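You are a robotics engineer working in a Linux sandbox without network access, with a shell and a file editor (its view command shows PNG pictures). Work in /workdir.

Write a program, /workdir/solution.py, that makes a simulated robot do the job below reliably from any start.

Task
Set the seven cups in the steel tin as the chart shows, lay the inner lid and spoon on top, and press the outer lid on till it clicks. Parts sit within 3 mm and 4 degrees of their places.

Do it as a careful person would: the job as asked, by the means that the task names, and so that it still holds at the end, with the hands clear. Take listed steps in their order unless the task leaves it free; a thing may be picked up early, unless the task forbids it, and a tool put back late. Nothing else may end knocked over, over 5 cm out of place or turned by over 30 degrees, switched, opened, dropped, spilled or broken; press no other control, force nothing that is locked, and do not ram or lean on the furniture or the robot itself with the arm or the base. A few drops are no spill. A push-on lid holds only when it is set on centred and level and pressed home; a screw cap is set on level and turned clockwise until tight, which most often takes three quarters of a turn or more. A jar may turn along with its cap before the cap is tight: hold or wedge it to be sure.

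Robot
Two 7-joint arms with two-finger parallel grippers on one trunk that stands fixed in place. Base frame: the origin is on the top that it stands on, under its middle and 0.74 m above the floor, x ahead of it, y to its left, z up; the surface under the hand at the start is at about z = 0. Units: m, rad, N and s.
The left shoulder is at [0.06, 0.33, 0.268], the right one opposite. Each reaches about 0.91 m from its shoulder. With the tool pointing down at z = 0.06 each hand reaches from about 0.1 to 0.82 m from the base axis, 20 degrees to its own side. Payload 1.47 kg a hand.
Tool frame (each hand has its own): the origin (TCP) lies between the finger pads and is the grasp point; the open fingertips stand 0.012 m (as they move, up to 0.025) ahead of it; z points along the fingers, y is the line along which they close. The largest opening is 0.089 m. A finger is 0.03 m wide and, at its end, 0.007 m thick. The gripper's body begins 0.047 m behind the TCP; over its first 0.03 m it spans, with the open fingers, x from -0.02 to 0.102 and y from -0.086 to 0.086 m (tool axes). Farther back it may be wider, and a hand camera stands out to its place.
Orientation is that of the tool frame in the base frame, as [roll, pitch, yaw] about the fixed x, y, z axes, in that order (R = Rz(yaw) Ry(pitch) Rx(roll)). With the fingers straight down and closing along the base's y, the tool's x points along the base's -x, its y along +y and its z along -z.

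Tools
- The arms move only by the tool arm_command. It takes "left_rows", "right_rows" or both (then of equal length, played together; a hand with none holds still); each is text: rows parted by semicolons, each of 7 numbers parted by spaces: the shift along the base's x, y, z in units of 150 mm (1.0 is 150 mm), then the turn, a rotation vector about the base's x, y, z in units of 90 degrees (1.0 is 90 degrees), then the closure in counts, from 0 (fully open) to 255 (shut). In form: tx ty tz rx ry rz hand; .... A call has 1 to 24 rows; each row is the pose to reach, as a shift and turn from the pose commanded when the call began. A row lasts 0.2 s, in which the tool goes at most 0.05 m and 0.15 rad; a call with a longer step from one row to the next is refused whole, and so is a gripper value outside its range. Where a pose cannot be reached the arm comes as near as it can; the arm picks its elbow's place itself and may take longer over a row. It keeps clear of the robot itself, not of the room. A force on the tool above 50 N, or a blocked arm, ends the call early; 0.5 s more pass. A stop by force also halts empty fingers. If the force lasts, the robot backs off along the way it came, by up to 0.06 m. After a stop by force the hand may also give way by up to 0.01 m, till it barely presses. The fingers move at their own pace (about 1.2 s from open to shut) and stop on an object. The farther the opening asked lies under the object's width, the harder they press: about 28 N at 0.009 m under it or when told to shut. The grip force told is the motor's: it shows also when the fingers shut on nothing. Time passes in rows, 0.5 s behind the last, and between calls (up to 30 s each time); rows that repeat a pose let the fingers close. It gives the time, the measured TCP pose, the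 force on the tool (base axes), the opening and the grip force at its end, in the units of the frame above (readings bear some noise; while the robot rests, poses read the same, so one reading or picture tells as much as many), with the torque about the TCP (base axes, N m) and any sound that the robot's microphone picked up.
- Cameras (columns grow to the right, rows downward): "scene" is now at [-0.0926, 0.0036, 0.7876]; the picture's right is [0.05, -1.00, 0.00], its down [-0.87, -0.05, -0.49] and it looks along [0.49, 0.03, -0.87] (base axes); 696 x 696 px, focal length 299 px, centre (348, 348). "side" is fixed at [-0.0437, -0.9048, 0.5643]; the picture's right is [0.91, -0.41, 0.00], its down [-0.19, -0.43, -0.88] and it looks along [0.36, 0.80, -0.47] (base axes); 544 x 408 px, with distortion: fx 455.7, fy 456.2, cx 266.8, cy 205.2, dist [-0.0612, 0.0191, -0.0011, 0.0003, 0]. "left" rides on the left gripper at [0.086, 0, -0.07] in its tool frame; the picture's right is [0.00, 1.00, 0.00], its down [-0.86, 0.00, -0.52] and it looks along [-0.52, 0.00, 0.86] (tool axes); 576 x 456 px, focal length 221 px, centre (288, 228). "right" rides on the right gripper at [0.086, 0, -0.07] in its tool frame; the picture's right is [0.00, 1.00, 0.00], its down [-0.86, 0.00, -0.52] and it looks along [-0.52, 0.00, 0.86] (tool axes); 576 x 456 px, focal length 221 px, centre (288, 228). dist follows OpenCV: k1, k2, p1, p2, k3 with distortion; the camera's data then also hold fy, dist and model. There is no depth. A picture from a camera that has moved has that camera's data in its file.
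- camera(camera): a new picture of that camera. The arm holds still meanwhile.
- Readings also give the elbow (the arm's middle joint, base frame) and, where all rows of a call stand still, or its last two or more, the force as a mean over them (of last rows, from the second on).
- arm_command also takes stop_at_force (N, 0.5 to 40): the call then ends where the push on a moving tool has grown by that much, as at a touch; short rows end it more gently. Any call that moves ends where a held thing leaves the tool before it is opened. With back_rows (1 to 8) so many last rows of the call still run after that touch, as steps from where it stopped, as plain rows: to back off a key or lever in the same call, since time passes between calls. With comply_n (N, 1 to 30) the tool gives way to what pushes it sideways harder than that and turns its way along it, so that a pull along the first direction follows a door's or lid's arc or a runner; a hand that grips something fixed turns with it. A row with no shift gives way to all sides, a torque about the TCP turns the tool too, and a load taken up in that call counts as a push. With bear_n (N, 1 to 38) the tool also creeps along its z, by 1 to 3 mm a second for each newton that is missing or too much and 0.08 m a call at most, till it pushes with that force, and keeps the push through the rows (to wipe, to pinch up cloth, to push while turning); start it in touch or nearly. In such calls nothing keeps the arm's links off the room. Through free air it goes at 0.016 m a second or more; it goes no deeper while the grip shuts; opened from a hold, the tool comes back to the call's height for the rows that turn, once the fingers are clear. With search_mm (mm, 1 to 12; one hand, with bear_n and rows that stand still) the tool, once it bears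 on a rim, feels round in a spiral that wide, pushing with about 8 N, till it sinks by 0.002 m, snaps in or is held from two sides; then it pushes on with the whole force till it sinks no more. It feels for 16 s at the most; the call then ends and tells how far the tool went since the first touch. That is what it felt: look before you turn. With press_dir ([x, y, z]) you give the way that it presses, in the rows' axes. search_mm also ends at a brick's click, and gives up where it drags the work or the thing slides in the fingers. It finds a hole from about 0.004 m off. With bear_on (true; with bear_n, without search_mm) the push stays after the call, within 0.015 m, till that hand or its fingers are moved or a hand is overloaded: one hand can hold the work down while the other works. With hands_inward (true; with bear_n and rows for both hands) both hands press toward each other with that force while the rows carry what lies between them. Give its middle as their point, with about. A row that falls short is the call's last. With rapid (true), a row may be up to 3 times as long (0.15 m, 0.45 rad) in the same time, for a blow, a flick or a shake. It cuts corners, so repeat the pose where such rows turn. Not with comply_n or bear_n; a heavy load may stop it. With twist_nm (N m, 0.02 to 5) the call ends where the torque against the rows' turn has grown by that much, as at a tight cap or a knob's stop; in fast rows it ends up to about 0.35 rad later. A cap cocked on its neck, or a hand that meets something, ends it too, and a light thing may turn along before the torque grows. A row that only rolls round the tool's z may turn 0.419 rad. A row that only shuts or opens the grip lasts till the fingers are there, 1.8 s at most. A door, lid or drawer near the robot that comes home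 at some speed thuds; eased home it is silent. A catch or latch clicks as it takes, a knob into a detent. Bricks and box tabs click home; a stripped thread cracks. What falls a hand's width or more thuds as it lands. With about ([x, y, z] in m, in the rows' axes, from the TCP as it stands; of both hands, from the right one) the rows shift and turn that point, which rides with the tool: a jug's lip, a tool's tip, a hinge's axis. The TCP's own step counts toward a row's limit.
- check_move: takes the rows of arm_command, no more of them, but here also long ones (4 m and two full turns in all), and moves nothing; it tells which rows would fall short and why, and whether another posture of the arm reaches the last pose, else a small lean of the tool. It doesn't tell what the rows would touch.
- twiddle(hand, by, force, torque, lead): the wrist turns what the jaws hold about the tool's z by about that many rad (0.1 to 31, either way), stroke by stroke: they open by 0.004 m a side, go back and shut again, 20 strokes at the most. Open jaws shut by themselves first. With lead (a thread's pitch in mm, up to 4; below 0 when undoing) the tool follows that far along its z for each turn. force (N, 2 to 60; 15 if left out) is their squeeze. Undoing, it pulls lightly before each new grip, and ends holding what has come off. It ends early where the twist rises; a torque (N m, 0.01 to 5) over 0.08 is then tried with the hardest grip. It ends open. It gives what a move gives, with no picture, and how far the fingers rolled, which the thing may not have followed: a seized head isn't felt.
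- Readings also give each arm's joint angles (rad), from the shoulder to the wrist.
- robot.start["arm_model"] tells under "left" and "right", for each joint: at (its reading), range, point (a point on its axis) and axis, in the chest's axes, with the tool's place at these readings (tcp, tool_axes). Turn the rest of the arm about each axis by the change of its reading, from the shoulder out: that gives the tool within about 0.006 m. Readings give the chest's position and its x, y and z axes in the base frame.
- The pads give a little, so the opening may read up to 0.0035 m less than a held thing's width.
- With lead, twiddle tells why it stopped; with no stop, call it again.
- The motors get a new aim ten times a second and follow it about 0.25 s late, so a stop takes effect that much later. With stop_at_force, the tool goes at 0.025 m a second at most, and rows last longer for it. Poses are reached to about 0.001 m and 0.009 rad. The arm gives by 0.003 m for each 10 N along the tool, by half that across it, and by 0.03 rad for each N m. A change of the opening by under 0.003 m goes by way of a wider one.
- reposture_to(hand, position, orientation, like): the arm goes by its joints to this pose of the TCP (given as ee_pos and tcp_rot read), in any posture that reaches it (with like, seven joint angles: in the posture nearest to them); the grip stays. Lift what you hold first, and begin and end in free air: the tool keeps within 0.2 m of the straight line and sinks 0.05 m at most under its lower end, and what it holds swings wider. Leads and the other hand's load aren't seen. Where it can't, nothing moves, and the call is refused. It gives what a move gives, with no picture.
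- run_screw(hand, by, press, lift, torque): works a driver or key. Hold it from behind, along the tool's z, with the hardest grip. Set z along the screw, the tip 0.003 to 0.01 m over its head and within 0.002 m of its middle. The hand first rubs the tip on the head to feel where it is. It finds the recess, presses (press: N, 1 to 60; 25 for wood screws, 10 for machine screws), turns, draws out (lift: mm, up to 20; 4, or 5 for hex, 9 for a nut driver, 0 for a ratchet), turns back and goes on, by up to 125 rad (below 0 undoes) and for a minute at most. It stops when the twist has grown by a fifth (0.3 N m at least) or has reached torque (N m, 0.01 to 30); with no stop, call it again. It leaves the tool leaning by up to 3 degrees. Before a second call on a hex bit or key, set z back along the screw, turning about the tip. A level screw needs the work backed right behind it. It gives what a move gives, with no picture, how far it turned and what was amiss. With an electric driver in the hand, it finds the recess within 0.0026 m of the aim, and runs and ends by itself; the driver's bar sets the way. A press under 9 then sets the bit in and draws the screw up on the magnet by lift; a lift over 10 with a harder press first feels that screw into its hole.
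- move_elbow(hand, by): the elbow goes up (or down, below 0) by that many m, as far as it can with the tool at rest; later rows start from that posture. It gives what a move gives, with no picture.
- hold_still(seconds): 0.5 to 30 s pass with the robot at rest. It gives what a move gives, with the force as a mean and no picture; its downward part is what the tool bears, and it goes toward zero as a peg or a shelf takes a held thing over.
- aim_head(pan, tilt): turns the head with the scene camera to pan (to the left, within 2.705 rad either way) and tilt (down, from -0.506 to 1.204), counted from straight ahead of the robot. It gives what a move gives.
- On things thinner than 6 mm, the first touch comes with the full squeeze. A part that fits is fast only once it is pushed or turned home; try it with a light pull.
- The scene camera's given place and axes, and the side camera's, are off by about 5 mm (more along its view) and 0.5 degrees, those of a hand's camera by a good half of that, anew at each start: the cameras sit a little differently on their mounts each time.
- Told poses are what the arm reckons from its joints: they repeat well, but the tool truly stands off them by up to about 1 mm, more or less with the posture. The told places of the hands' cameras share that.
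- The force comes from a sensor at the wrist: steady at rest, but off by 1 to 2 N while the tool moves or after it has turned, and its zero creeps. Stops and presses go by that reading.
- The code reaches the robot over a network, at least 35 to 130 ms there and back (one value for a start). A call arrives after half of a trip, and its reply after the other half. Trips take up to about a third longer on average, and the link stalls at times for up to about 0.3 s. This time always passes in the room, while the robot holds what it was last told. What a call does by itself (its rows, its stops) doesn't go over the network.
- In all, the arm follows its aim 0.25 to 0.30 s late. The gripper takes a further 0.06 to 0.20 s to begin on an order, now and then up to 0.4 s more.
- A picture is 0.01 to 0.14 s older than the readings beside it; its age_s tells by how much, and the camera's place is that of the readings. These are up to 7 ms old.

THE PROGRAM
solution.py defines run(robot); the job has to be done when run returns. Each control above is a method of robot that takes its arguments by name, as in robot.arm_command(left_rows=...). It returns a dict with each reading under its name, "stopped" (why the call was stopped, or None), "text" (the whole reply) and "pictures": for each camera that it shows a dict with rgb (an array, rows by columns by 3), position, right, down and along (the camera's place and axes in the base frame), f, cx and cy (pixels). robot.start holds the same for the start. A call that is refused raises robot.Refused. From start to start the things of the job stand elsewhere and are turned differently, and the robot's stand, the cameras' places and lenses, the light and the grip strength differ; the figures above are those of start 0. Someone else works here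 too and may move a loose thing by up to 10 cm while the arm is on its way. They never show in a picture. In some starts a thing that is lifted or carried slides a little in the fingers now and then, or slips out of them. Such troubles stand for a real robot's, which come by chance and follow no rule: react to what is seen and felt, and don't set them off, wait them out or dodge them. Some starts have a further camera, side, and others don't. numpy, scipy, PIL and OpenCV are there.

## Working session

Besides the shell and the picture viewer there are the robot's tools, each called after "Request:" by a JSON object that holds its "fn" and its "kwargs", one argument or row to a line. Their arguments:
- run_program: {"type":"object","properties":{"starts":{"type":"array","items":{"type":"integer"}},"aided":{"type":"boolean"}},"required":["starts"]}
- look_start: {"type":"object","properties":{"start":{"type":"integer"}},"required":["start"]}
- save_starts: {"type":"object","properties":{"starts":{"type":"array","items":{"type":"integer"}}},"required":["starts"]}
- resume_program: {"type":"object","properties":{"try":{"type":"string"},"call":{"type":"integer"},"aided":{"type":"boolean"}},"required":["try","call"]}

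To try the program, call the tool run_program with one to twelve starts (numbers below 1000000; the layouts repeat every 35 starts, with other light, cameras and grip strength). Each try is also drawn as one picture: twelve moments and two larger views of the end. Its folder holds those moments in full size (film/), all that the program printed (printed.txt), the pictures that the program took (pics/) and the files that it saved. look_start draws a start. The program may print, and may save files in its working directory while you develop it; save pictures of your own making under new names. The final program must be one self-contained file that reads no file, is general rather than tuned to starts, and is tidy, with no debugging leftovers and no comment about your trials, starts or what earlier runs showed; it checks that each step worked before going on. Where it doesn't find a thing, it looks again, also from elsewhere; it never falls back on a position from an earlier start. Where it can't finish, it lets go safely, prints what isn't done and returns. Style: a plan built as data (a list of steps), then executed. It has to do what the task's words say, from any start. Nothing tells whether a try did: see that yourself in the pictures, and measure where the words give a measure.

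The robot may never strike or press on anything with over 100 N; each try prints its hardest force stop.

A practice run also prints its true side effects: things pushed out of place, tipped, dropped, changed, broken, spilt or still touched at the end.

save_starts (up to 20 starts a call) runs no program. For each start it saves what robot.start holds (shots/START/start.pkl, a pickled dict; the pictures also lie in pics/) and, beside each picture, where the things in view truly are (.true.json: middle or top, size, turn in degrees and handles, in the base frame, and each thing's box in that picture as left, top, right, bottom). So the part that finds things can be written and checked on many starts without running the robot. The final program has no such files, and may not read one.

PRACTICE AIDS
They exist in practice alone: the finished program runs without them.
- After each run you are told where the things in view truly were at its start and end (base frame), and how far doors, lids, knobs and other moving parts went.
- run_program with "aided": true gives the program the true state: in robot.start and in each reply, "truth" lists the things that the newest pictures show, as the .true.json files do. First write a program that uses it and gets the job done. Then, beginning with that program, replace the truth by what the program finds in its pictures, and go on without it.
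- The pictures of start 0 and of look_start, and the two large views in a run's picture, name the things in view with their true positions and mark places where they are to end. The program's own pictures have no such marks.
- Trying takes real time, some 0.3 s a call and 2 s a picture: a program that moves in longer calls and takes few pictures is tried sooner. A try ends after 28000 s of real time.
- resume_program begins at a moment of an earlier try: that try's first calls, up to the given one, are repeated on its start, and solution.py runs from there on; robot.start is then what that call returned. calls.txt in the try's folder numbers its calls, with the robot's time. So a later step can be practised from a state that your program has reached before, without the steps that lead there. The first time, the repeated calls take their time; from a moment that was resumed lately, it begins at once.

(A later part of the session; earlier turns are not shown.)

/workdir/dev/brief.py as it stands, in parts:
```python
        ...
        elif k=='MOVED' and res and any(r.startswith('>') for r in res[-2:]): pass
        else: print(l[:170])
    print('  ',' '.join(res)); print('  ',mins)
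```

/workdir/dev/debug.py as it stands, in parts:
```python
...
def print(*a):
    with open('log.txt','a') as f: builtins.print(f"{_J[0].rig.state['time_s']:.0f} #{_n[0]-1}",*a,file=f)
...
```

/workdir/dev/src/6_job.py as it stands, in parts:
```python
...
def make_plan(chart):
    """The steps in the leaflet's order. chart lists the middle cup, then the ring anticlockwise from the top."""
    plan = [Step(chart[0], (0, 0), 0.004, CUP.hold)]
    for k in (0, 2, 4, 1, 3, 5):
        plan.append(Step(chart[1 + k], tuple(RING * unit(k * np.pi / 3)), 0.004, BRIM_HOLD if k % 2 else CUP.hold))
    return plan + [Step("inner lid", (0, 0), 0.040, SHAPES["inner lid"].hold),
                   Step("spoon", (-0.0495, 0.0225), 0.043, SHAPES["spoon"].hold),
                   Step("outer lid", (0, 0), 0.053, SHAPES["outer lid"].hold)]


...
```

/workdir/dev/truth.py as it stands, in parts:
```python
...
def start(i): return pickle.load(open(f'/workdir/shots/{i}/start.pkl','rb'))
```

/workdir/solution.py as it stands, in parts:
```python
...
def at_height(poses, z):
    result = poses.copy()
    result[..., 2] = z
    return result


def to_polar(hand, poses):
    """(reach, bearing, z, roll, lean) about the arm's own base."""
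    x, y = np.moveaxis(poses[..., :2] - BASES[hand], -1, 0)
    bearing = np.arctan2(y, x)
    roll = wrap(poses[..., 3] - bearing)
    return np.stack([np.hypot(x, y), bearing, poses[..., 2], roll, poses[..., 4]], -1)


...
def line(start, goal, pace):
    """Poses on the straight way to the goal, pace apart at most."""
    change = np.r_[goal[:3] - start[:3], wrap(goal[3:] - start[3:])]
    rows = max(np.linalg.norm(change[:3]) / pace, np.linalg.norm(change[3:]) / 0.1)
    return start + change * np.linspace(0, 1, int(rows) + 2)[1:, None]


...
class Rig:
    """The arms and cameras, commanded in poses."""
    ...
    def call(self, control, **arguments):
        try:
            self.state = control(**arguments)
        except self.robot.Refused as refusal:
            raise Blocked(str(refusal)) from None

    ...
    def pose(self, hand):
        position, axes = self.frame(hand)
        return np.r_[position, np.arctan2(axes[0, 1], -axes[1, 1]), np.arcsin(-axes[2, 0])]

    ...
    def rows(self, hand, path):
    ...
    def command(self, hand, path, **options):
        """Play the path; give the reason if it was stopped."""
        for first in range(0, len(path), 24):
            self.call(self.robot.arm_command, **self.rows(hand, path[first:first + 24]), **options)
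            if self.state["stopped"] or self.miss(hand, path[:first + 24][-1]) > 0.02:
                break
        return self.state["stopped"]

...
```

View /workdir/view/a.png

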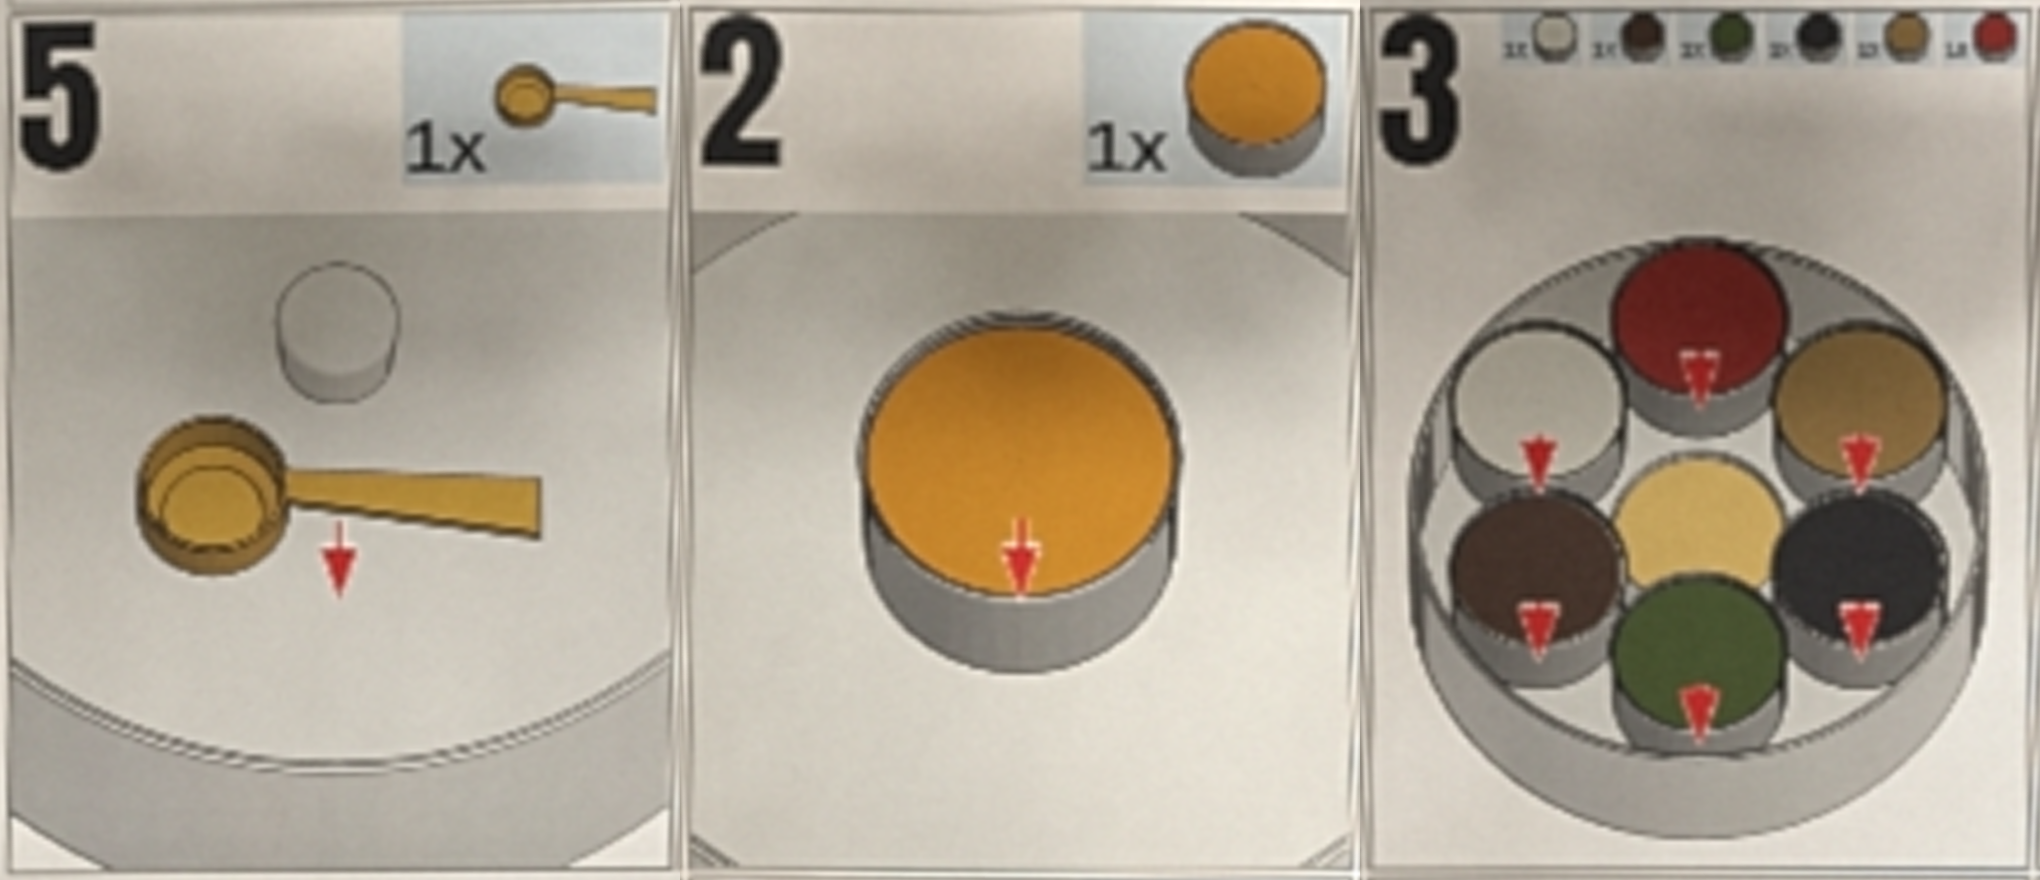

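```bash
cd /workdir; cat > dev/leaf4.py <<'EOF'
import cv2,numpy as np
from scipy.ndimage import gaussian_filter
from scipy.signal import find_peaks
P={n:cv2.imread(f'view/p{n}.png') for n in '523'}
def prof(im,x=None,y=None,w=3):
    g=gaussian_filter(im.mean(2),1.2); v=g[:,x-w:x+w+1].mean(1) if x else g[y-w:y+w+1].mean(0)
    k=find_peaks(-v,prominence=3)[0]; d=np.abs(np.gradient(v)); e=find_peaks(d,height=3)[0]
    return [round(float(i+.5*(v[i-1]-v[i+1])/(v[i-1]-2*v[i]+v[i+1])),1) for i in k], 'edges',e.tolist()
for n,xs,ys in(('5',(339,213,40,640),(317,490,505)),('2',(340,40,640),(460,520)),('3',(339,178,500),(319,400,565,650))):
    for x in xs: print(n,'x',x,*prof(P[n],x=x))
    for y in ys: print(n,'y',y,*prof(P[n],y=y))
big=lambda im,a,b,c,d:cv2.resize(im[a:b,c:d],None,fx=3,fy=3,interpolation=cv2.INTER_CUBIC)
cv2.imwrite('view/a.png',big(P['5'],240,620,110,570))
EOF
python3 dev/leaf4.py
```

```text
5 x 339 [4.7, 239.1, 263.6, 382.8, 399.8, 472.7, 508.9, 528.3, 555.1, 567.0, 617.1, 763.1, 774.6, 868.7] edges [2, 8, 15, 213, 260, 267, 404, 469, 505, 514, 521, 548, 587, 596, 758, 767, 772, 777, 866, 872]
5 x 213 [8.3, 236.3, 421.6, 443.1, 467.5, 485.9, 547.4, 569.4, 601.3, 750.3, 762.2, 810.6, 868.8] edges [2, 15, 215, 416, 424, 441, 447, 465, 470, 543, 550, 576, 746, 754, 759, 764, 867, 873]
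5 x 40 [11.6, 30.0, 56.4, 91.0, 123.6, 159.0, 182.0, 221.9, 270.8, 680.1, 693.2, 811.0, 829.8, 857.0, 871.6] edges [3, 15, 22, 32, 89, 98, 116, 167, 217, 675, 684, 690, 826, 835, 868, 874]
5 x 640 [9.6, 36.9, 90.4, 107.0, 176.0, 248.3, 672.2, 685.8, 820.3, 853.4, 868.6] edges [2, 7, 12, 86, 93, 105, 111, 209, 666, 676, 827, 866, 871]
5 y 317 [10.9, 255.7, 277.6, 299.8, 397.9, 673.3] edges [7, 14, 274, 281, 395, 401]
5 y 490 [10.3, 27.7, 143.1, 168.8, 258.3, 279.8, 301.8, 537.6, 569.2, 672.0] edges [7, 13, 136, 148, 164, 173, 253, 262, 275, 285, 535, 542, 669, 674]
5 y 505 [10.7, 26.3, 142.8, 161.6, 180.1, 263.8, 285.8, 309.2, 474.0, 537.4, 562.4, 671.1] edges [7, 13, 135, 148, 158, 165, 260, 267, 276, 290, 297, 535, 542, 668, 674, 678]
2 x 340 [9.4, 259.7, 319.3, 525.4, 553.8, 571.4, 609.6, 669.8, 844.6, 869.3] edges [5, 15, 212, 315, 321, 541, 547, 596, 602, 668, 674, 867, 872, 877]
2 x 40 [8.5, 27.1, 63.1, 91.0, 127.2, 157.4, 180.7, 216.7, 251.3, 286.6, 596.6, 722.1, 837.0, 857.3, 876.5] edges [5, 11, 19, 73, 114, 119, 165, 173, 211, 256, 852, 862, 869, 874]
2 x 640 [11.2, 29.5, 67.4, 110.0, 179.2, 253.5, 739.8, 855.2, 867.5] edges [8, 14, 52, 55, 61, 72, 104, 117, 137, 141, 146, 188, 213, 260, 850, 859, 866, 870, 875]
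2 y 460 [10.3, 185.0, 216.1, 339.6, 495.5, 539.0, 667.9] edges [2, 7, 13, 175, 182, 189, 490, 503, 671, 676]
2 y 520 [2.1, 10.9, 27.9, 187.5, 198.3, 223.0, 341.9, 367.1, 479.4, 490.9, 598.8, 670.5] edges [8, 14, 181, 190, 195, 204, 331, 337, 346, 352, 474, 488, 497, 504, 668, 673, 678]
3 x 339 [10.0, 25.9, 46.9, 203.2, 244.9, 363.8, 431.8, 455.1, 474.1, 579.9, 714.5, 752.4, 763.4, 835.7, 852.6, 867.5, 876.6] edges [6, 13, 42, 57, 236, 351, 357, 403, 410, 440, 449, 460, 572, 684, 691, 727, 738, 745, 750, 756, 761, 834, 839, 865, 870, 874]
3 x 178 [10.4, 21.7, 49.3, 147.0, 288.8, 324.3, 345.5, 447.1, 464.8, 501.3, 594.7, 615.3, 670.2, 684.6, 713.5, 792.3, 812.6, 867.8, 876.0] edges [7, 13, 18, 44, 56, 284, 295, 319, 329, 439, 480, 487, 494, 602, 608, 647, 662, 683, 689, 708, 718, 790, 798, 864, 870, 874]
3 x 500 [10.1, 53.9, 140.4, 289.1, 325.8, 460.2, 501.6, 595.3, 628.3, 669.9, 685.2, 711.4, 791.6, 836.9, 867.9, 877.0] edges [6, 13, 42, 52, 58, 283, 295, 319, 331, 441, 479, 487, 494, 602, 609, 649, 663, 683, 689, 707, 718, 796, 865, 870, 875]
3 y 319 [10.2, 100.3, 138.1, 185.9, 255.6, 388.4, 423.9, 443.9, 489.9, 542.0, 583.0, 669.8] edges [3, 8, 13, 130, 143, 160, 197, 249, 259, 421, 430, 482, 519, 530, 535, 549, 667, 673, 677]
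3 y 400 [8.9, 75.6, 90.4, 149.3, 178.9, 266.2, 340.3, 353.1, 376.1, 412.4, 429.4, 584.7, 600.7, 625.4, 667.8] edges [15, 71, 79, 87, 95, 261, 269, 344, 407, 417, 582, 589, 596, 607, 665, 670, 675]
3 y 565 [8.7, 31.3, 54.8, 94.2, 251.2, 266.2, 283.6, 334.5, 386.2, 418.4, 479.3, 571.5, 621.3, 642.7, 667.8] edges [1, 6, 13, 48, 59, 66, 87, 96, 259, 264, 269, 410, 580, 589, 609, 617, 627, 665, 670, 674]
3 y 650 [10.7, 42.7, 63.0, 79.7, 111.0, 178.0, 191.1, 215.3, 252.8, 288.7, 333.7, 408.7, 424.0, 486.9, 501.1, 511.3, 538.9, 564.6, 612.8, 641.3, 669.5] edges [4, 8, 14, 59, 66, 99, 104, 116, 171, 176, 181, 186, 247, 256, 420, 429, 492, 499, 503, 508, 515, 570, 577, 610, 617, 666, 672, 677]
```

View /workdir/view/a.png

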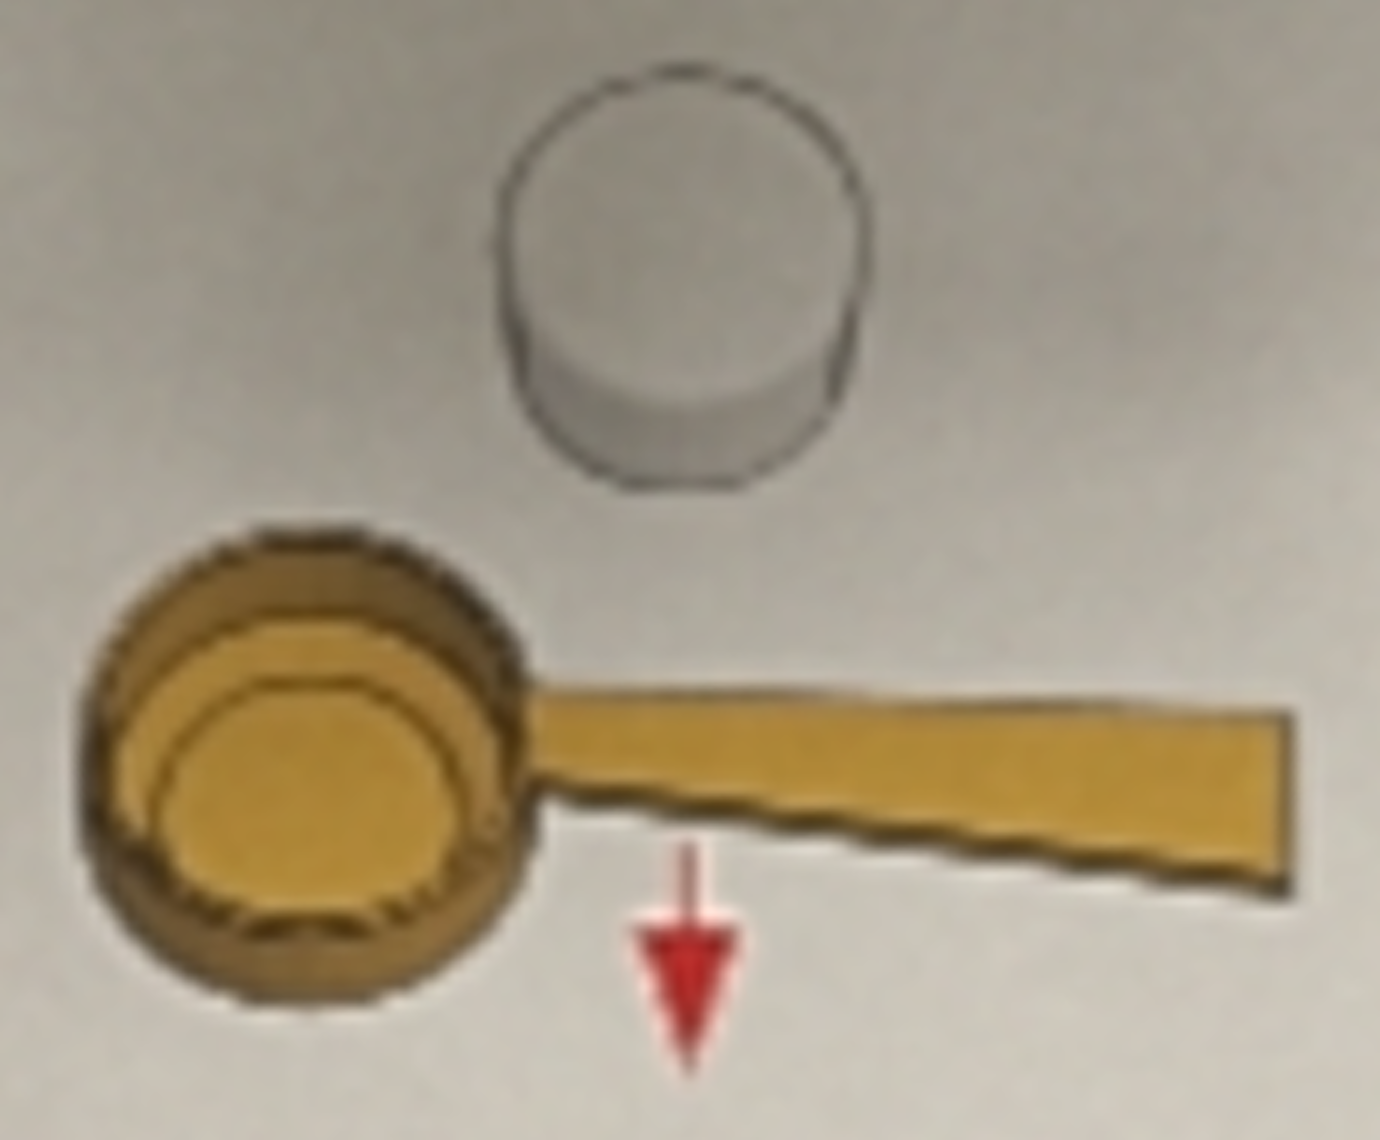

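```bash
cd /workdir/dev; sed -i 's/(-0.0495, 0.0225)/(-0.049, 0.0225)/' src/6_job.py; cat src/*.py debug.py > ../solution.py
```

```text
(no output)
```

Request:
{"fn": "run_program", "kwargs": {
  "starts": [54,140,141,142,143,144,145,146],
  "aided": true
}}

```text
start 54: the program ran to its end; ended at 622 s after 506 calls; force stops 0; side effects: none; picture: runs/020_start54/film.png
truly, at the start (base frame, m): steel spice tin middle [0.333, 0.121, 0.032], turned -136.0 degrees; turmeric cup middle [0.154, -0.114, 0.018], turned -40.0 degrees; chili cup middle [0.02, 0.183, 0.018], turned 44.0 degrees; coriander cup middle [0.286, -0.054, 0.018], turned -137.0 degrees; mustard seed cup middle [0.149, 0.031, 0.018], turned 117.0 degrees; cardamom cup middle [-0.029, -0.226, 0.018], turned 157.0 degrees; cumin cup middle [0.104, -0.21, 0.018], turned -62.0 degrees; salt cup middle [0.017, -0.117, 0.018], turned -6.0 degrees; inner lid middle [0.75, 0.403, 0.01], turned 46.0 degrees; brass spoon middle [0.563, 0.149, 0.007], turned 57.0 degrees; outer lid middle [0.472, 0.341, 0.018], turned -102.0 degrees; leaflet middle [0.611, -0.034, 0.133], turned -133.0 degrees; spice chart middle [0.309, -0.346, 0.133], turned -134.0 degrees
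truly, at the end (base frame, m): steel spice tin middle [0.333, 0.12, 0.032], turned -136.0 degrees; turmeric cup middle [0.333, 0.119, 0.022], turned -47.0 degrees; chili cup middle [0.376, 0.077, 0.022], turned 113.0 degrees; coriander cup middle [0.318, 0.062, 0.022], turned -113.0 degrees; mustard seed cup middle [0.276, 0.104, 0.022], turned 59.0 degrees; cardamom cup middle [0.29, 0.163, 0.022], turned 145.0 degrees; cumin cup middle [0.349, 0.178, 0.022], turned -167.0 degrees; salt cup middle [0.39, 0.136, 0.022], turned 41.0 degrees; inner lid middle [0.333, 0.119, 0.05], turned 1.0 degrees; brass spoon middle [0.298, 0.154, 0.05], turned -134.0 degrees; outer lid middle [0.333, 0.12, 0.071], turned -140.0 degrees; spice chart middle [0.309, -0.346, 0.133], turned -134.0 degrees

start 140: the program ran to its end; ended at 590 s after 448 calls; force stops 0; side effects: none; picture: runs/020_start140/film.png
truly, at the start (base frame, m): steel spice tin middle [0.206, -0.064, 0.032], turned -94.0 degrees; turmeric cup middle [0.383, -0.373, 0.018], turned 72.0 degrees; chili cup middle [0.27, -0.463, 0.018], turned 83.0 degrees; coriander cup middle [0.387, -0.115, 0.018], turned -74.0 degrees; mustard seed cup middle [0.395, -0.282, 0.018], turned -111.0 degrees; cardamom cup middle [0.252, -0.282, 0.018], turned -81.0 degrees; cumin cup middle [0.391, -0.485, 0.018], turned 17.0 degrees; salt cup middle [0.126, -0.221, 0.018], turned -51.0 degrees; inner lid middle [0.405, 0.454, 0.01], turned -62.0 degrees; brass spoon middle [0.403, 0.152, 0.007], turned -80.0 degrees; outer lid middle [0.233, 0.213, 0.018], turned -88.0 degrees; leaflet middle [0.609, 0.055, 0.133], turned -90.0 degrees; spice chart middle [0.596, -0.324, 0.133], turned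 -85.0 degrees
truly, at the end (base frame, m): steel spice tin middle [0.206, -0.064, 0.032], turned -94.0 degrees; turmeric cup middle [0.206, -0.064, 0.022], turned 94.0 degrees; chili cup middle [0.265, -0.064, 0.022], turned 116.0 degrees; coriander cup middle [0.236, -0.116, 0.022], turned 27.0 degrees; mustard seed cup middle [0.176, -0.116, 0.022], turned -58.0 degrees; cardamom cup middle [0.146, -0.063, 0.022], turned -51.0 degrees; cumin cup middle [0.177, -0.012, 0.022], turned 160.0 degrees; salt cup middle [0.236, -0.012, 0.022], turned -52.0 degrees; inner lid middle [0.206, -0.064, 0.05], turned -152.0 degrees; brass spoon middle [0.158, -0.063, 0.05], turned -90.0 degrees; outer lid middle [0.206, -0.064, 0.071], turned -117.0 degrees

start 141: the program ran to its end; ended at 625 s after 483 calls; force stops 0; side effects: none; picture: runs/020_start141/film.png
truly, at the start (base frame, m): steel spice tin middle [0.384, -0.067, 0.032], turned 91.0 degrees; turmeric cup middle [0.266, -0.258, 0.018], turned -106.0 degrees; chili cup middle [0.173, -0.196, 0.018], turned 78.0 degrees; coriander cup middle [0.232, -0.435, 0.018], turned 72.0 degrees; mustard seed cup middle [0.374, -0.248, 0.018], turned -12.0 degrees; cardamom cup middle [0.145, -0.056, 0.018], turned 111.0 degrees; cumin cup middle [0.335, -0.425, 0.018], turned -163.0 degrees; salt cup middle [0.081, -0.193, 0.018], turned 153.0 degrees; inner lid middle [0.346, 0.439, 0.01], turned -173.0 degrees; brass spoon middle [0.444, 0.135, 0.007], turned 164.0 degrees; outer lid middle [0.249, 0.181, 0.018], turned -116.0 degrees; spice chart middle [0.603, -0.351, 0.133], turned -87.0 degrees; leaflet middle [0.612, 0.063, 0.133], turned -88.0 degrees
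truly, at the end (base frame, m): steel spice tin middle [0.384, -0.067, 0.032], turned 91.0 degrees; turmeric cup middle [0.383, -0.067, 0.022], turned -53.0 degrees; chili cup middle [0.444, -0.068, 0.022], turned 71.0 degrees; coriander cup middle [0.414, -0.119, 0.022], turned -140.0 degrees; mustard seed cup middle [0.355, -0.119, 0.022], turned 17.0 degrees; cardamom cup middle [0.324, -0.067, 0.022], turned 21.0 degrees; cumin cup middle [0.354, -0.016, 0.022], turned -14.0 degrees; salt cup middle [0.414, -0.015, 0.022], turned -124.0 degrees; inner lid middle [0.385, -0.068, 0.05], turned 111.0 degrees; brass spoon middle [0.334, -0.068, 0.05], turned -92.0 degrees; outer lid middle [0.384, -0.067, 0.071], turned -131.0 degrees

start 142: the program ran to its end; ended at 647 s after 513 calls; force stops 0; side effects: none; picture: runs/020_start142/film.png
truly, at the start (base frame, m): steel spice tin middle [0.277, -0.16, 0.032], turned -98.0 degrees; turmeric cup middle [0.351, -0.446, 0.018], turned -159.0 degrees; chili cup middle [0.252, -0.335, 0.018], turned -157.0 degrees; coriander cup middle [0.051, -0.437, 0.018], turned -122.0 degrees; mustard seed cup middle [0.226, -0.6, 0.018], turned -107.0 degrees; cardamom cup middle [0.426, -0.335, 0.018], turned -38.0 degrees; cumin cup middle [0.426, -0.201, 0.018], turned 178.0 degrees; salt cup middle [0.426, -0.568, 0.018], turned 164.0 degrees; inner lid middle [0.34, 0.335, 0.01], turned -87.0 degrees; brass spoon middle [0.464, -0.101, 0.007], turned -125.0 degrees; outer lid middle [0.33, 0.083, 0.018], turned -97.0 degrees; leaflet middle [0.614, -0.061, 0.133], turned -90.0 degrees
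truly, at the end (base frame, m): steel spice tin middle [0.278, -0.161, 0.032], turned -98.0 degrees; turmeric cup middle [0.277, -0.16, 0.022], turned -98.0 degrees; chili cup middle [0.338, -0.16, 0.022], turned -127.0 degrees; coriander cup middle [0.308, -0.212, 0.022], turned -91.0 degrees; mustard seed cup middle [0.249, -0.212, 0.022], turned 21.0 degrees; cardamom cup middle [0.219, -0.16, 0.022], turned -38.0 degrees; cumin cup middle [0.248, -0.108, 0.022], turned -77.0 degrees; salt cup middle [0.308, -0.109, 0.022], turned -108.0 degrees; inner lid middle [0.279, -0.16, 0.05], turned -151.0 degrees; brass spoon middle [0.23, -0.161, 0.05], turned -90.0 degrees; outer lid middle [0.278, -0.161, 0.071], turned -119.0 degrees

start 143: the program ran to its end; ended at 672 s after 566 calls; force stops 0; side effects: none; picture: runs/020_start143/film.png
truly, at the start (base frame, m): steel spice tin middle [0.294, 0.126, 0.032], turned -4.0 degrees; turmeric cup middle [0.363, -0.214, 0.018], turned 67.0 degrees; chili cup middle [0.236, -0.372, 0.018], turned -96.0 degrees; coriander cup middle [0.153, -0.229, 0.018], turned 52.0 degrees; mustard seed cup middle [0.298, -0.086, 0.018], turned -114.0 degrees; cardamom cup middle [0.169, -0.08, 0.018], turned -134.0 degrees; cumin cup middle [0.425, -0.037, 0.018], turned -101.0 degrees; salt cup middle [0.396, -0.342, 0.018], turned 83.0 degrees; inner lid middle [0.273, 0.601, 0.01], turned -22.0 degrees; brass spoon middle [0.441, 0.214, 0.007], turned -61.0 degrees; outer lid middle [0.275, 0.342, 0.018], turned -89.0 degrees; spice chart middle [0.609, -0.175, 0.133], turned -90.0 degrees; leaflet middle [0.605, 0.219, 0.133], turned -87.0 degrees; steelware carton middle [0.63, 0.595, 0.08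], turned -88.0 degrees
truly, at the end (base frame, m): steel spice tin middle [0.294, 0.126, 0.032], turned -4.0 degrees; turmeric cup middle [0.295, 0.126, 0.022], turned 105.0 degrees; chili cup middle [0.353, 0.126, 0.022], turned -88.0 degrees; coriander cup middle [0.324, 0.075, 0.022], turned 129.0 degrees; mustard seed cup middle [0.264, 0.073, 0.022], turned -95.0 degrees; cardamom cup middle [0.233, 0.125, 0.022], turned 156.0 degrees; cumin cup middle [0.263, 0.178, 0.022], turned -18.0 degrees; salt cup middle [0.324, 0.178, 0.022], turned 140.0 degrees; inner lid middle [0.294, 0.127, 0.05], turned -116.0 degrees; brass spoon middle [0.246, 0.126, 0.05], turned -90.0 degrees; outer lid middle [0.294, 0.126, 0.071], turned -149.0 degrees

start 144: the program ran to its end; ended at 590 s after 496 calls; force stops 1, the hardest at 50 N; side effects: none; picture: runs/020_start144/film.png
truly, at the start (base frame, m): steel spice tin middle [0.279, 0.05, 0.032], turned -82.0 degrees; turmeric cup middle [0.123, -0.138, 0.018], turned -90.0 degrees; chili cup middle [0.362, -0.403, 0.018], turned 174.0 degrees; coriander cup middle [0.402, -0.141, 0.018], turned -52.0 degrees; mustard seed cup middle [0.192, -0.261, 0.018], turned -86.0 degrees; cardamom cup middle [0.227, -0.117, 0.018], turned -100.0 degrees; cumin cup middle [0.449, 0.099, 0.018], turned -66.0 degrees; salt cup middle [0.269, -0.309, 0.018], turned 175.0 degrees; inner lid middle [0.359, 0.555, 0.01], turned 55.0 degrees; brass spoon middle [0.394, 0.279, 0.007], turned -38.0 degrees; outer lid middle [0.233, 0.298, 0.018], turned -91.0 degrees; spice chart middle [0.609, -0.225, 0.133], turned -90.0 degrees; leaflet middle [0.611, 0.144, 0.133], turned -89.0 degrees; steelware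 carton middle [0.63, 0.545, 0.08], turned -88.0 degrees
truly, at the end (base frame, m): steel spice tin middle [0.281, 0.049, 0.032], turned -82.0 degrees; turmeric cup middle [0.281, 0.048, 0.022], turned -172.0 degrees; chili cup middle [0.342, 0.048, 0.022], turned -171.0 degrees; coriander cup middle [0.312, -0.003, 0.022], turned -59.0 degrees; mustard seed cup middle [0.252, -0.003, 0.022], turned -101.0 degrees; cardamom cup middle [0.221, 0.048, 0.022], turned -30.0 degrees; cumin cup middle [0.251, 0.1, 0.022], turned -88.0 degrees; salt cup middle [0.31, 0.098, 0.022], turned 92.0 degrees; inner lid middle [0.282, 0.047, 0.05], turned -35.0 degrees; brass spoon middle [0.233, 0.048, 0.05], turned -90.0 degrees; outer lid middle [0.281, 0.049, 0.071], turned -166.0 degrees

start 145: the program ran to its end; ended at 529 s after 415 calls; force stops 0; side effects: none; picture: runs/020_start145/film.png
truly, at the start (base frame, m): steel spice tin middle [0.204, -0.028, 0.032], turned -172.0 degrees; turmeric cup middle [0.341, -0.435, 0.018], turned -144.0 degrees; chili cup middle [0.41, -0.335, 0.018], turned 36.0 degrees; coriander cup middle [0.313, -0.245, 0.018], turned 11.0 degrees; mustard seed cup middle [0.218, -0.311, 0.018], turned 62.0 degrees; cardamom cup middle [0.372, -0.062, 0.018], turned -91.0 degrees; cumin cup middle [0.411, -0.231, 0.018], turned -152.0 degrees; salt cup middle [0.138, -0.183, 0.018], turned -103.0 degrees; inner lid middle [0.237, 0.491, 0.01], turned -8.0 degrees; brass spoon middle [0.395, 0.05, 0.007], turned 37.0 degrees; outer lid middle [0.306, 0.234, 0.018], turned -64.0 degrees; leaflet middle [0.617, 0.162, 0.133], turned -90.0 degrees; spice chart middle [0.616, -0.237, 0.133], turned -90.0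 degrees
truly, at the end (base frame, m): steel spice tin middle [0.205, -0.029, 0.032], turned -172.0 degrees; turmeric cup middle [0.206, -0.028, 0.022], turned -61.0 degrees; chili cup middle [0.265, -0.029, 0.022], turned 60.0 degrees; coriander cup middle [0.235, -0.081, 0.022], turned 116.0 degrees; mustard seed cup middle [0.176, -0.082, 0.022], turned -46.0 degrees; cardamom cup middle [0.145, -0.028, 0.022], turned -38.0 degrees; cumin cup middle [0.175, 0.022, 0.022], turned -47.0 degrees; salt cup middle [0.234, 0.022, 0.022], turned 123.0 degrees; inner lid middle [0.206, -0.03, 0.05], turned -120.0 degrees; brass spoon middle [0.157, -0.03, 0.05], turned -89.0 degrees; outer lid middle [0.205, -0.029, 0.071], turned -109.0 degrees

start 146: the program ran to its end; ended at 414 s after 312 calls; force stops 0; side effects: none; picture: runs/020_start146/film.png
truly, at the start (base frame, m): steel spice tin middle [0.282, -0.249, 0.032], turned -95.0 degrees; turmeric cup middle [0.315, -0.406, 0.018], turned 22.0 degrees; chili cup middle [0.434, -0.683, 0.018], turned 100.0 degrees; coriander cup middle [0.169, -0.411, 0.018], turned 173.0 degrees; mustard seed cup middle [0.326, -0.505, 0.018], turned 76.0 degrees; cardamom cup middle [0.136, -0.526, 0.018], turned 61.0 degrees; cumin cup middle [0.445, -0.428, 0.018], turned -18.0 degrees; salt cup middle [0.223, -0.602, 0.018], turned -89.0 degrees; inner lid middle [0.327, 0.243, 0.01], turned -29.0 degrees; brass spoon middle [0.432, -0.165, 0.007], turned -116.0 degrees; outer lid middle [0.219, -0.016, 0.018], turned -86.0 degrees; leaflet middle [0.617, -0.135, 0.133], turned -90.0 degrees; steelware carton middle [0.63, 0.245, 0.08], turned -88.0 degrees
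truly, at the end (base frame, m): steel spice tin middle [0.282, -0.249, 0.032], turned -95.0 degrees; turmeric cup middle [0.283, -0.249, 0.022], turned 98.0 degrees; chili cup middle [0.343, -0.25, 0.022], turned 146.0 degrees; coriander cup middle [0.169, -0.411, 0.018], turned 173.0 degrees; mustard seed cup middle [0.251, -0.301, 0.022], turned 159.0 degrees; cardamom cup middle [0.224, -0.249, 0.022], turned 14.0 degrees; cumin cup middle [0.253, -0.197, 0.022], turned 147.0 degrees; salt cup middle [0.313, -0.197, 0.022], turned 33.0 degrees; inner lid middle [0.327, 0.243, 0.01], turned -29.0 degrees; brass spoon middle [0.432, -0.165, 0.007], turned -116.0 degrees; outer lid middle [0.219, -0.016, 0.018], turned -86.0 degrees; leaflet middle [0.617, -0.135, 0.133], turned -90.0 degrees
```

```bash
cd /workdir/dev; python3 brief.py 020
```

```text
== 020_start140
98 #15 survey 0.0 spoon: 9, salt: 4, cardamom: 3, tin: 0, mustard: 3, coriander: 5, outer lid: 2, turmeric: 6, inner lid: 3, cumin: 5, chili: 5 set()
161 #25   held chili share 1.56 change [ 0.5 -0.1 -3.1] SLID err (array([-0.2,  0.9,  0.4]), 0)
404 #57 coriander: stopped in row 5 (right hand): the held thing left the tool; the commanded pose is now the measured one
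590 #85 real 593
   R t0.2 turm0.0 R t0.1 chil1.5 R t-0.2 cumi0.6 R t0.0 must0.5 >R t7.0 R t8.8 salt0.6 L t9.3 card0.5 R R t8.7 cori0.6 L t0.1 inne0.0 L t0.2 spoo1.4 R t1.4 oute0.0
   {'m:cup': 0.59, 'h:cup': 1.23, 'm:tin': 0.73, 'm:salt': 0.66, 'h:salt': 0.91, 'm:inner': 1.0, 'h:inner': 0.93, 'm:spoon': 1.0, 'h:spoon': 1.0, 'm:outer': 0.7, 'h:outer': 0.71}
== 020_start141
103 #15 survey 0.0 spoon: 1, cardamom: 3, coriander: 6, inner lid: 4, cumin: 4, salt: 7, mustard: 3, outer lid: 7, chili: 5, turmeric: 7, tin: 1 set()
111 #16 turmeric: the turmeric needs another grip where it stands
225 #32 MOVED cumin [ 335. -425.    0.] [ 335. -489.    0.] 0
225 #32 cumin: the cumin does not show where it should
542 #79 spoon: the spoon needs another grip where it stands
625 #94 real 601
   R L t-0.2 turm0.0 L t0.1 chil1.1 R R t0.1 cumi0.6 R t-0.5 must0.9 >R t6.3 R t7.7 salt0.5 R t8.2 card0.5 >R t7.5 R t8.9 cori0.5 L t-0.2 inne2.0 L L t-0.0 spoo0.2 L t1.5 oute0.0
   {'m:cup': 0.6, 'h:cup': 1.2, 'm:tin': 0.71, 'm:salt': 0.7, 'h:salt': 0.87, 'm:inner': 0.96, 'h:inner': 0.79, 'm:spoon': 1.0, 'h:spoon': 0.91, 'm:outer': 0.61, 'h:outer': 0.72}
== 020_start142
96 #15 survey -0.2 spoon: 5, cardamom: 3, inner lid: 12, cumin: 4, tin: 0, salt: 8, mustard: 3, coriander: 3, chili: 3, turmeric: 4, outer lid: 6 set()
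471 #71 inner lid: the inner lid sits askew in the fingers
647 #98 real 641
   R t-0.1 turm0.0 >R t7.2 R t-0.1 chil0.5 R t-0.3 cumi0.6 R t-0.0 must0.6 R t8.2 salt0.4 R t8.2 card0.5 >R t6.7 R t8.5 cori0.6 L t12.3 t6.5 L t0.5 inne2.0 >L t7.2 L t0.3 spoo0.9 L t1.6 oute0.0
   {'m:cup': 0.64, 'h:cup': 1.24, 'm:tin': 0.5, 'm:salt': 0.73, 'h:salt': 1.1, 'm:inner': 0.99, 'h:inner': 0.81, 'm:spoon': 1.0, 'h:spoon': 0.97, 'm:outer': 0.64, 'h:outer': 0.65}
== 020_start143
94 #15 survey -0.3 spoon: 4, cardamom: 3, salt: 8, coriander: 5, mustard: 2, cumin: 2, tin: 1, turmeric: 6, chili: 4, inner lid: 2, outer lid: 4 set()
182 #27 chili: stopped in row 5 (right hand): the held thing left the tool; the commanded pose is now the measured one
277 #44 mustard: stopped in row 3 (right hand): the held thing left the tool; the commanded pose is now the measured one
302 #49 mustard: stopped in row 6 (right hand): the held thing left the tool; the commanded pose is now the measured one
368 #61 salt: the salt did not go down into its place
500 #83   held coriander share 1.08 change [1.1 0.3 5.2] SLID err (array([ 1. , -0.9,  0.1]), 1)
672 #109 real 691
   R t-0.1 turm0.0 >R t7.1 R R t-0.2 chil0.6 R t0.0 cumi0.6 R R R t-0.1 must1.9 R t2.9 t6.8 R t9.3 salt0.6 R t9.3 card1.5 >R t7.5 R t3.9 cori0.9 L t-0.3 inne1.0 L t0.1 spoo1.1 >L t6.4 L t2.2 oute0.0
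   {'m:cup': 0.59, 'h:cup': 1.03, 'm:tin': 0.67, 'm:salt': 0.61, 'h:salt': 1.05, 'm:inner': 0.99, 'h:inner': 1.04, 'm:spoon': 1.0, 'h:spoon': 1.0, 'm:outer': 0.65, 'h:outer': 0.71}
== 020_start144
90 #15 survey 0.0 cardamom: 3, salt: 2, mustard: 1, coriander: 2, cumin: 4, tin: 2, turmeric: 9, chili: 1, inner lid: 6, outer lid: 9, spoon: 4 set()
443 #61   measure tin share 0.81 err [ 0.9 -2.5  0. ]
518 #74       no right [ 65.2 129.5  14.  -64.1   0. ]
518 #74       no right [ 65.2 129.5  14.  -64.1   0. ]
518 #74       no right [ 65.2 129.5  14.  -64.1   0. ]
518 #74       no right [ 65.2 129.5  14.   66.8   0. ]
518 #74       no right [ 65.2 129.5  14.   66.8   0. ]
518 #74       no right [ 65.2 129.5  14.   66.8   0. ]
518 #74       no right [ 65.2 129.5  14.  -24.8   0. ]
518 #74       no right [ 65.2 129.5  14.  -24.8   0. ]
518 #74       no right [ 65.2 129.5  14.  -24.8   0. ]
518 #74       no right [  65.2  129.5   14.  -103.3    0. ]
518 #74       no right [  65.2  129.5   14.  -103.3    0. ]
518 #74       no right [  65.2  129.5   14.  -103.3    0. ]
518 #74       no right [  65.2  129.5   14.  -234.2    0. ]
518 #74       no right [  65.2  129.5   14.  -234.2    0. ]
518 #74       no right [  65.2  129.5   14.  -234.2    0. ]
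518 #74       no right [ 65.2 129.5  14.   27.6   0. ]
518 #74       no right [ 65.2 129.5  14.   27.6   0. ]
518 #74       no right [ 65.2 129.5  14.   27.6   0. ]
518 #74       no right [  65.2  129.5   14.  -195.     0. ]
518 #74       no right [  65.2  129.5   14.  -195.     0. ]
518 #74       no right [  65.2  129.5   14.  -195.     0. ]
518 #74       no right [  65.2  129.5   14.  -142.6    0. ]
518 #74       no right [  65.2  129.5   14.  -142.6    0. ]
518 #74       no right [  65.2  129.5   14.  -142.6    0. ]
518 #74       no right [ 65.2 129.5  14.  263.2   0. ]
518 #74       no right [ 65.2 129.5  14.  263.2   0. ]
518 #74       no right [ 65.2 129.5  14.  263.2   0. ]
518 #74       no right [ 65.2 129.5  14.  106.1   0. ]
518 #74       no right [ 65.2 129.5  14.  106.1   0. ]
518 #74       no right [ 65.2 129.5  14.  106.1   0. ]
518 #74       no right [ 65.2 129.5  14.  223.9   0. ]
518 #74       no right [ 65.2 129.5  14.  223.9   0. ]
518 #74       no right [ 65.2 129.5  14.  223.9   0. ]
518 #74       no right [ 65.2 129.5  14.  145.4   0. ]
518 #74       no right [ 65.2 129.5  14.  145.4   0. ]
518 #74       no right [ 65.2 129.5  14.  145.4   0. ]
518 #74       no right [ 65.2 129.5  14.  184.6   0. ]
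518 #74       no right [ 65.2 129.5  14.  184.6   0. ]
518 #74       no right [ 65.2 129.5  14.  184.6   0. ]
590 #84 real 619
   L t-0.0 turm0.0 R t-0.4 chil1.5 L t-0.1 cumi0.9 >R t7.1 R t0.1 must0.9 L t8.3 salt2.5 L t7.6 card1.1 L t8.0 cori1.9 L t-0.8 inne2.2 L t-1.4 spoo1.4 >L t7.4 L t3.9 oute0.0
   {'m:cup': 0.54, 'h:cup': 1.07, 'm:tin': 0.67, 'm:salt': 0.81, 'h:salt': 1.13, 'm:inner': 1.0, 'h:inner': 0.81, 'm:spoon': 1.0, 'h:spoon': 1.0, 'm:outer': 0.64, 'h:outer': 0.65}
== 020_start145
93 #15 survey 0.2 spoon: 4, cumin: 21, tin: 2, salt: 3, coriander: 5, cardamom: 5, outer lid: 2, mustard: 6, chili: 25, turmeric: 26, inner lid: 2 set()
217 #35 mustard: the mustard does not show where it should
259 #41   held mustard share 1.35 change [-1.9 -0.2  0.7] SLID err (array([ 0.7,  0.9, -0.1]), 0)
300 #48   held salt share 0.89 change [-4.2 -0.7  0.7] SLID err (array([ 1.7,  1.6, -0.5]), 0)
529 #82 real 535
   R t-1.1 turm2.2 R t0.5 chil0.5 R t-0.6 cumi1.1 >R L t-0.6 must0.7 L t7.8 salt0.8 L t8.4 card1.3 R t8.5 cori0.4 L t-0.6 inne1.0 L t-0.8 spoo1.1 L t2.1 oute0.0
   {'m:cup': 0.68, 'h:cup': 1.16, 'm:tin': 0.68, 'm:salt': 0.74, 'h:salt': 0.93, 'm:inner': 1.0, 'h:inner': 0.94, 'm:spoon': 1.0, 'h:spoon': 1.0, 'm:outer': 0.64, 'h:outer': 0.73}
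== 020_start146
117 #21 survey -0.2 inner lid: 2, cumin: 3, tin: 1, outer lid: 1, salt: 2, mustard: 2, coriander: 2, turmeric: 3, spoon: 5, cardamom: 16, chili: 6 set()
314 #51   measure salt share 0.53 err [ 1.6  3.3 -0. ]
324 #51       no left [  60.1 -129.5   14.   129.2    0. ]
324 #51       no left [  60.1 -129.5   14.   129.2    0. ]
324 #51       no left [  60.1 -129.5   14.   129.2    0. ]
324 #51       no left [  60.1 -129.5   14.  -184.9    0. ]
324 #51       no left [  60.1 -129.5   14.  -184.9    0. ]
324 #51       no left [  60.1 -129.5   14.  -184.9    0. ]
368 #55       no left [  60.1 -129.5   14.   129.2    0. ]
368 #55       no left [  60.1 -129.5   14.   129.2    0. ]
368 #55       no left [  60.1 -129.5   14.   129.2    0. ]
409 #60 cardamom: the left hand fell short
410 #60 cardamom: the left hand fell short
411 #60 cardamom: the left hand fell short
412 #60 cardamom: the left hand fell short
412 #60 cardamom: the left hand fell short
413 #60 cardamom: the left hand fell short
414 #60 Not done: cardamom, coriander, inner lid, spoon, outer lid
414 #60 real 420
   R t-0.1 turm0.0 R t-0.6 chil1.7 R t0.4 cumi0.7 R t0.1 must1.3 R t8.1 salt1.3 >R t7.6 L t7.8
   {'m:cup': 0.6, 'h:cup': 1.19, 'm:tin': 0.71, 'm:salt': 0.77, 'h:salt': 0.92}
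== 020_start54
78 #15 survey -44.3 spoon: 3, cumin: 1, salt: 4, cardamom: 1, tin: 1, coriander: 2, outer lid: 6, inner lid: 29, chili: 11, turmeric: 9, mustard: 6 set()
99 #18 turmeric: stopped in row 5 (right hand): the held thing left the tool; the commanded pose is now the measured one
154 #27 chili: the chili needs another grip where it stands
342 #53       no left [  45.  -166.5   14.   -56.     0. ]
342 #53       no left [  45.  -166.5   14.   -56.     0. ]
342 #53       no left [  45.  -166.5   14.   -56.     0. ]
450 #67   held cardamom share 1.28 change [-0.6  0.3 -5.3] SLID err (array([-0.4, -0.6, -1. ]), 0)
622 #94 real 639
   R R t-0.0 turm1.0 >L >L t7.6 L t-0.1 chil1.6 >R t6.9 R t-0.3 cumi0.4 R t-0.5 must0.9 L t7.2 salt1.1 >R t7.0 R t12.7 card0.6 R t7.9 cori0.4 L t-0.2 inne1.0 L t-0.5 spoo0.1 L t1.9 oute0.0
   {'m:cup': 0.65, 'h:cup': 1.19, 'm:tin': 0.73, 'm:salt': 0.69, 'h:salt': 0.87, 'm:inner': 0.99, 'h:inner': 1.03, 'm:spoon': 1.0, 'h:spoon': 0.93, 'm:outer': 0.73, 'h:outer': 0.66}
```

```bash
cd /workdir/runs; sed -i 's/        else: print(l\[:170\])/        elif k=="no":\n            if prev!=w[1]: print(l[:60])\n            prev=w[1]\n        else: print(l[:170])/' ../dev/brief.py; tail -32 020_start146/log.txt | grep -v "  no " | cut -c1-150; tail -32 020_start146/calls.txt | cut -c1-200; grep -n -i "force\|stop" 020_start144/calls.txt | grep -v "stop_at_force" | cut -c1-250 | head; cat 020_start144/printed.txt | head
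```

```text
314 #51 result salt OK [1.4 3.1] true [1.1 0.6]
324 #51 move cardamom right cost 7.3 lean 0.15 RELAY
328 #52   measure cardamom share 0.97 err [ 0.2 -0.6  0. ]
332 #53   measure cardamom share 0.94 err [ 0.2 -0.3  0. ]
338 #54   held cardamom share 1.42 change [-0.2 -0.2  0. ]  err (array([-0.1, -0.2,  0. ]), 0)
353 #54   touch at 7.6 stopped in row 19 (right hand): the force on the t
368 #55 move cardamom left cost 6.0 lean 0.0 
378 #56   measure cardamom share 0.97 err [-1.  -0.1  0. ]
383 #57   measure cardamom share 0.96 err [-1.1 -0.   0. ]
388 #58   held cardamom share 1.26 change [ 0.1  0.6 -0. ]  err (array([-0.6, -0.5,  0. ]), 0)
397 #59   held cardamom share 1.19 change [ 0.2 -0.5 -0. ]  err (array([-0.2,  0.1,  0.4]), 0)
397 #59   measure tin share 0.96 err [ 0.1 -0.3  0. ]
401 #60   held cardamom share 1.2 change [-0.   0.1  0. ]  err (array([-0.2,  0.4,  0.5]), 0)
401 #60   measure tin share 1.07 err [ 0.  -0.2  0. ]
406 #60   touch at 7.8 stopped in row 13 (left hand): the force on the to
409 #60 cardamom: the left hand fell short
410 #60 cardamom: the left hand fell short
411 #60 cardamom: the left hand fell short
412 #60 cardamom: the left hand fell short
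412 #60 cardamom: the left hand fell short
413 #60 cardamom: the left hand fell short
414 #60 Not done: cardamom, coriander, inner lid, spoon, outer lid
414 #60 real 420
281 376.8 s arm_command
282 377.9 s hold_still
283 377.9 s camera
284 379.8 s arm_command
285 381.8 s arm_command
286 382.9 s hold_still
287 383.0 s camera
288 385.4 s arm_command
289 387.4 s arm_command
290 388.5 s hold_still
291 388.6 s camera
292 389.8 s arm_command
293 391.4 s arm_command
294 391.5 s check_move
295 395.7 s arm_command
296 396.9 s hold_still
297 396.9 s camera
298 397.8 s arm_command
299 400.2 s arm_command
300 401.3 s hold_still
301 401.4 s camera
302 402.3 s arm_command
303 405.5 s arm_command
304 406.4 s arm_command
305 407.6 s arm_command
306 408.6 s arm_command
307 410.0 s arm_command
308 410.8 s arm_command
309 411.6 s arm_command
310 412.4 s arm_command
311 413.2 s arm_command
312 414.1 s arm_command
```

```bash
cd /workdir/dev; cat src/*.py > ../solution.py; cat >> ../solution.py <<'EOF'

def run(robot):
    rig=Rig(robot); np.set_printoptions(precision=3,suppress=True)
    print(robot.start['text'][:1500])
    rig.opening['left']=0.064
    p=rig.pose('left'); print(to_polar('left',p), to_polar('right',rig.pose('right')))
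    print(robot.check_move(**rig.rows('left',line(p,at_height(p,.14),.015)))['text'])
    rig.command('left',line(p,at_height(p,.14),.015)); print(rig.state['text'][:1200])
    p=rig.pose('left')
    rig.call(robot.move_elbow,hand='left',by=0.05); print(rig.state['text'][:1200])
    rig.command('left',line(p,at_height(p,.14),.015)); print(rig.state['text'][:1200])
    robot.camera(camera='scene')
EOF
```

```text
(no output)
```

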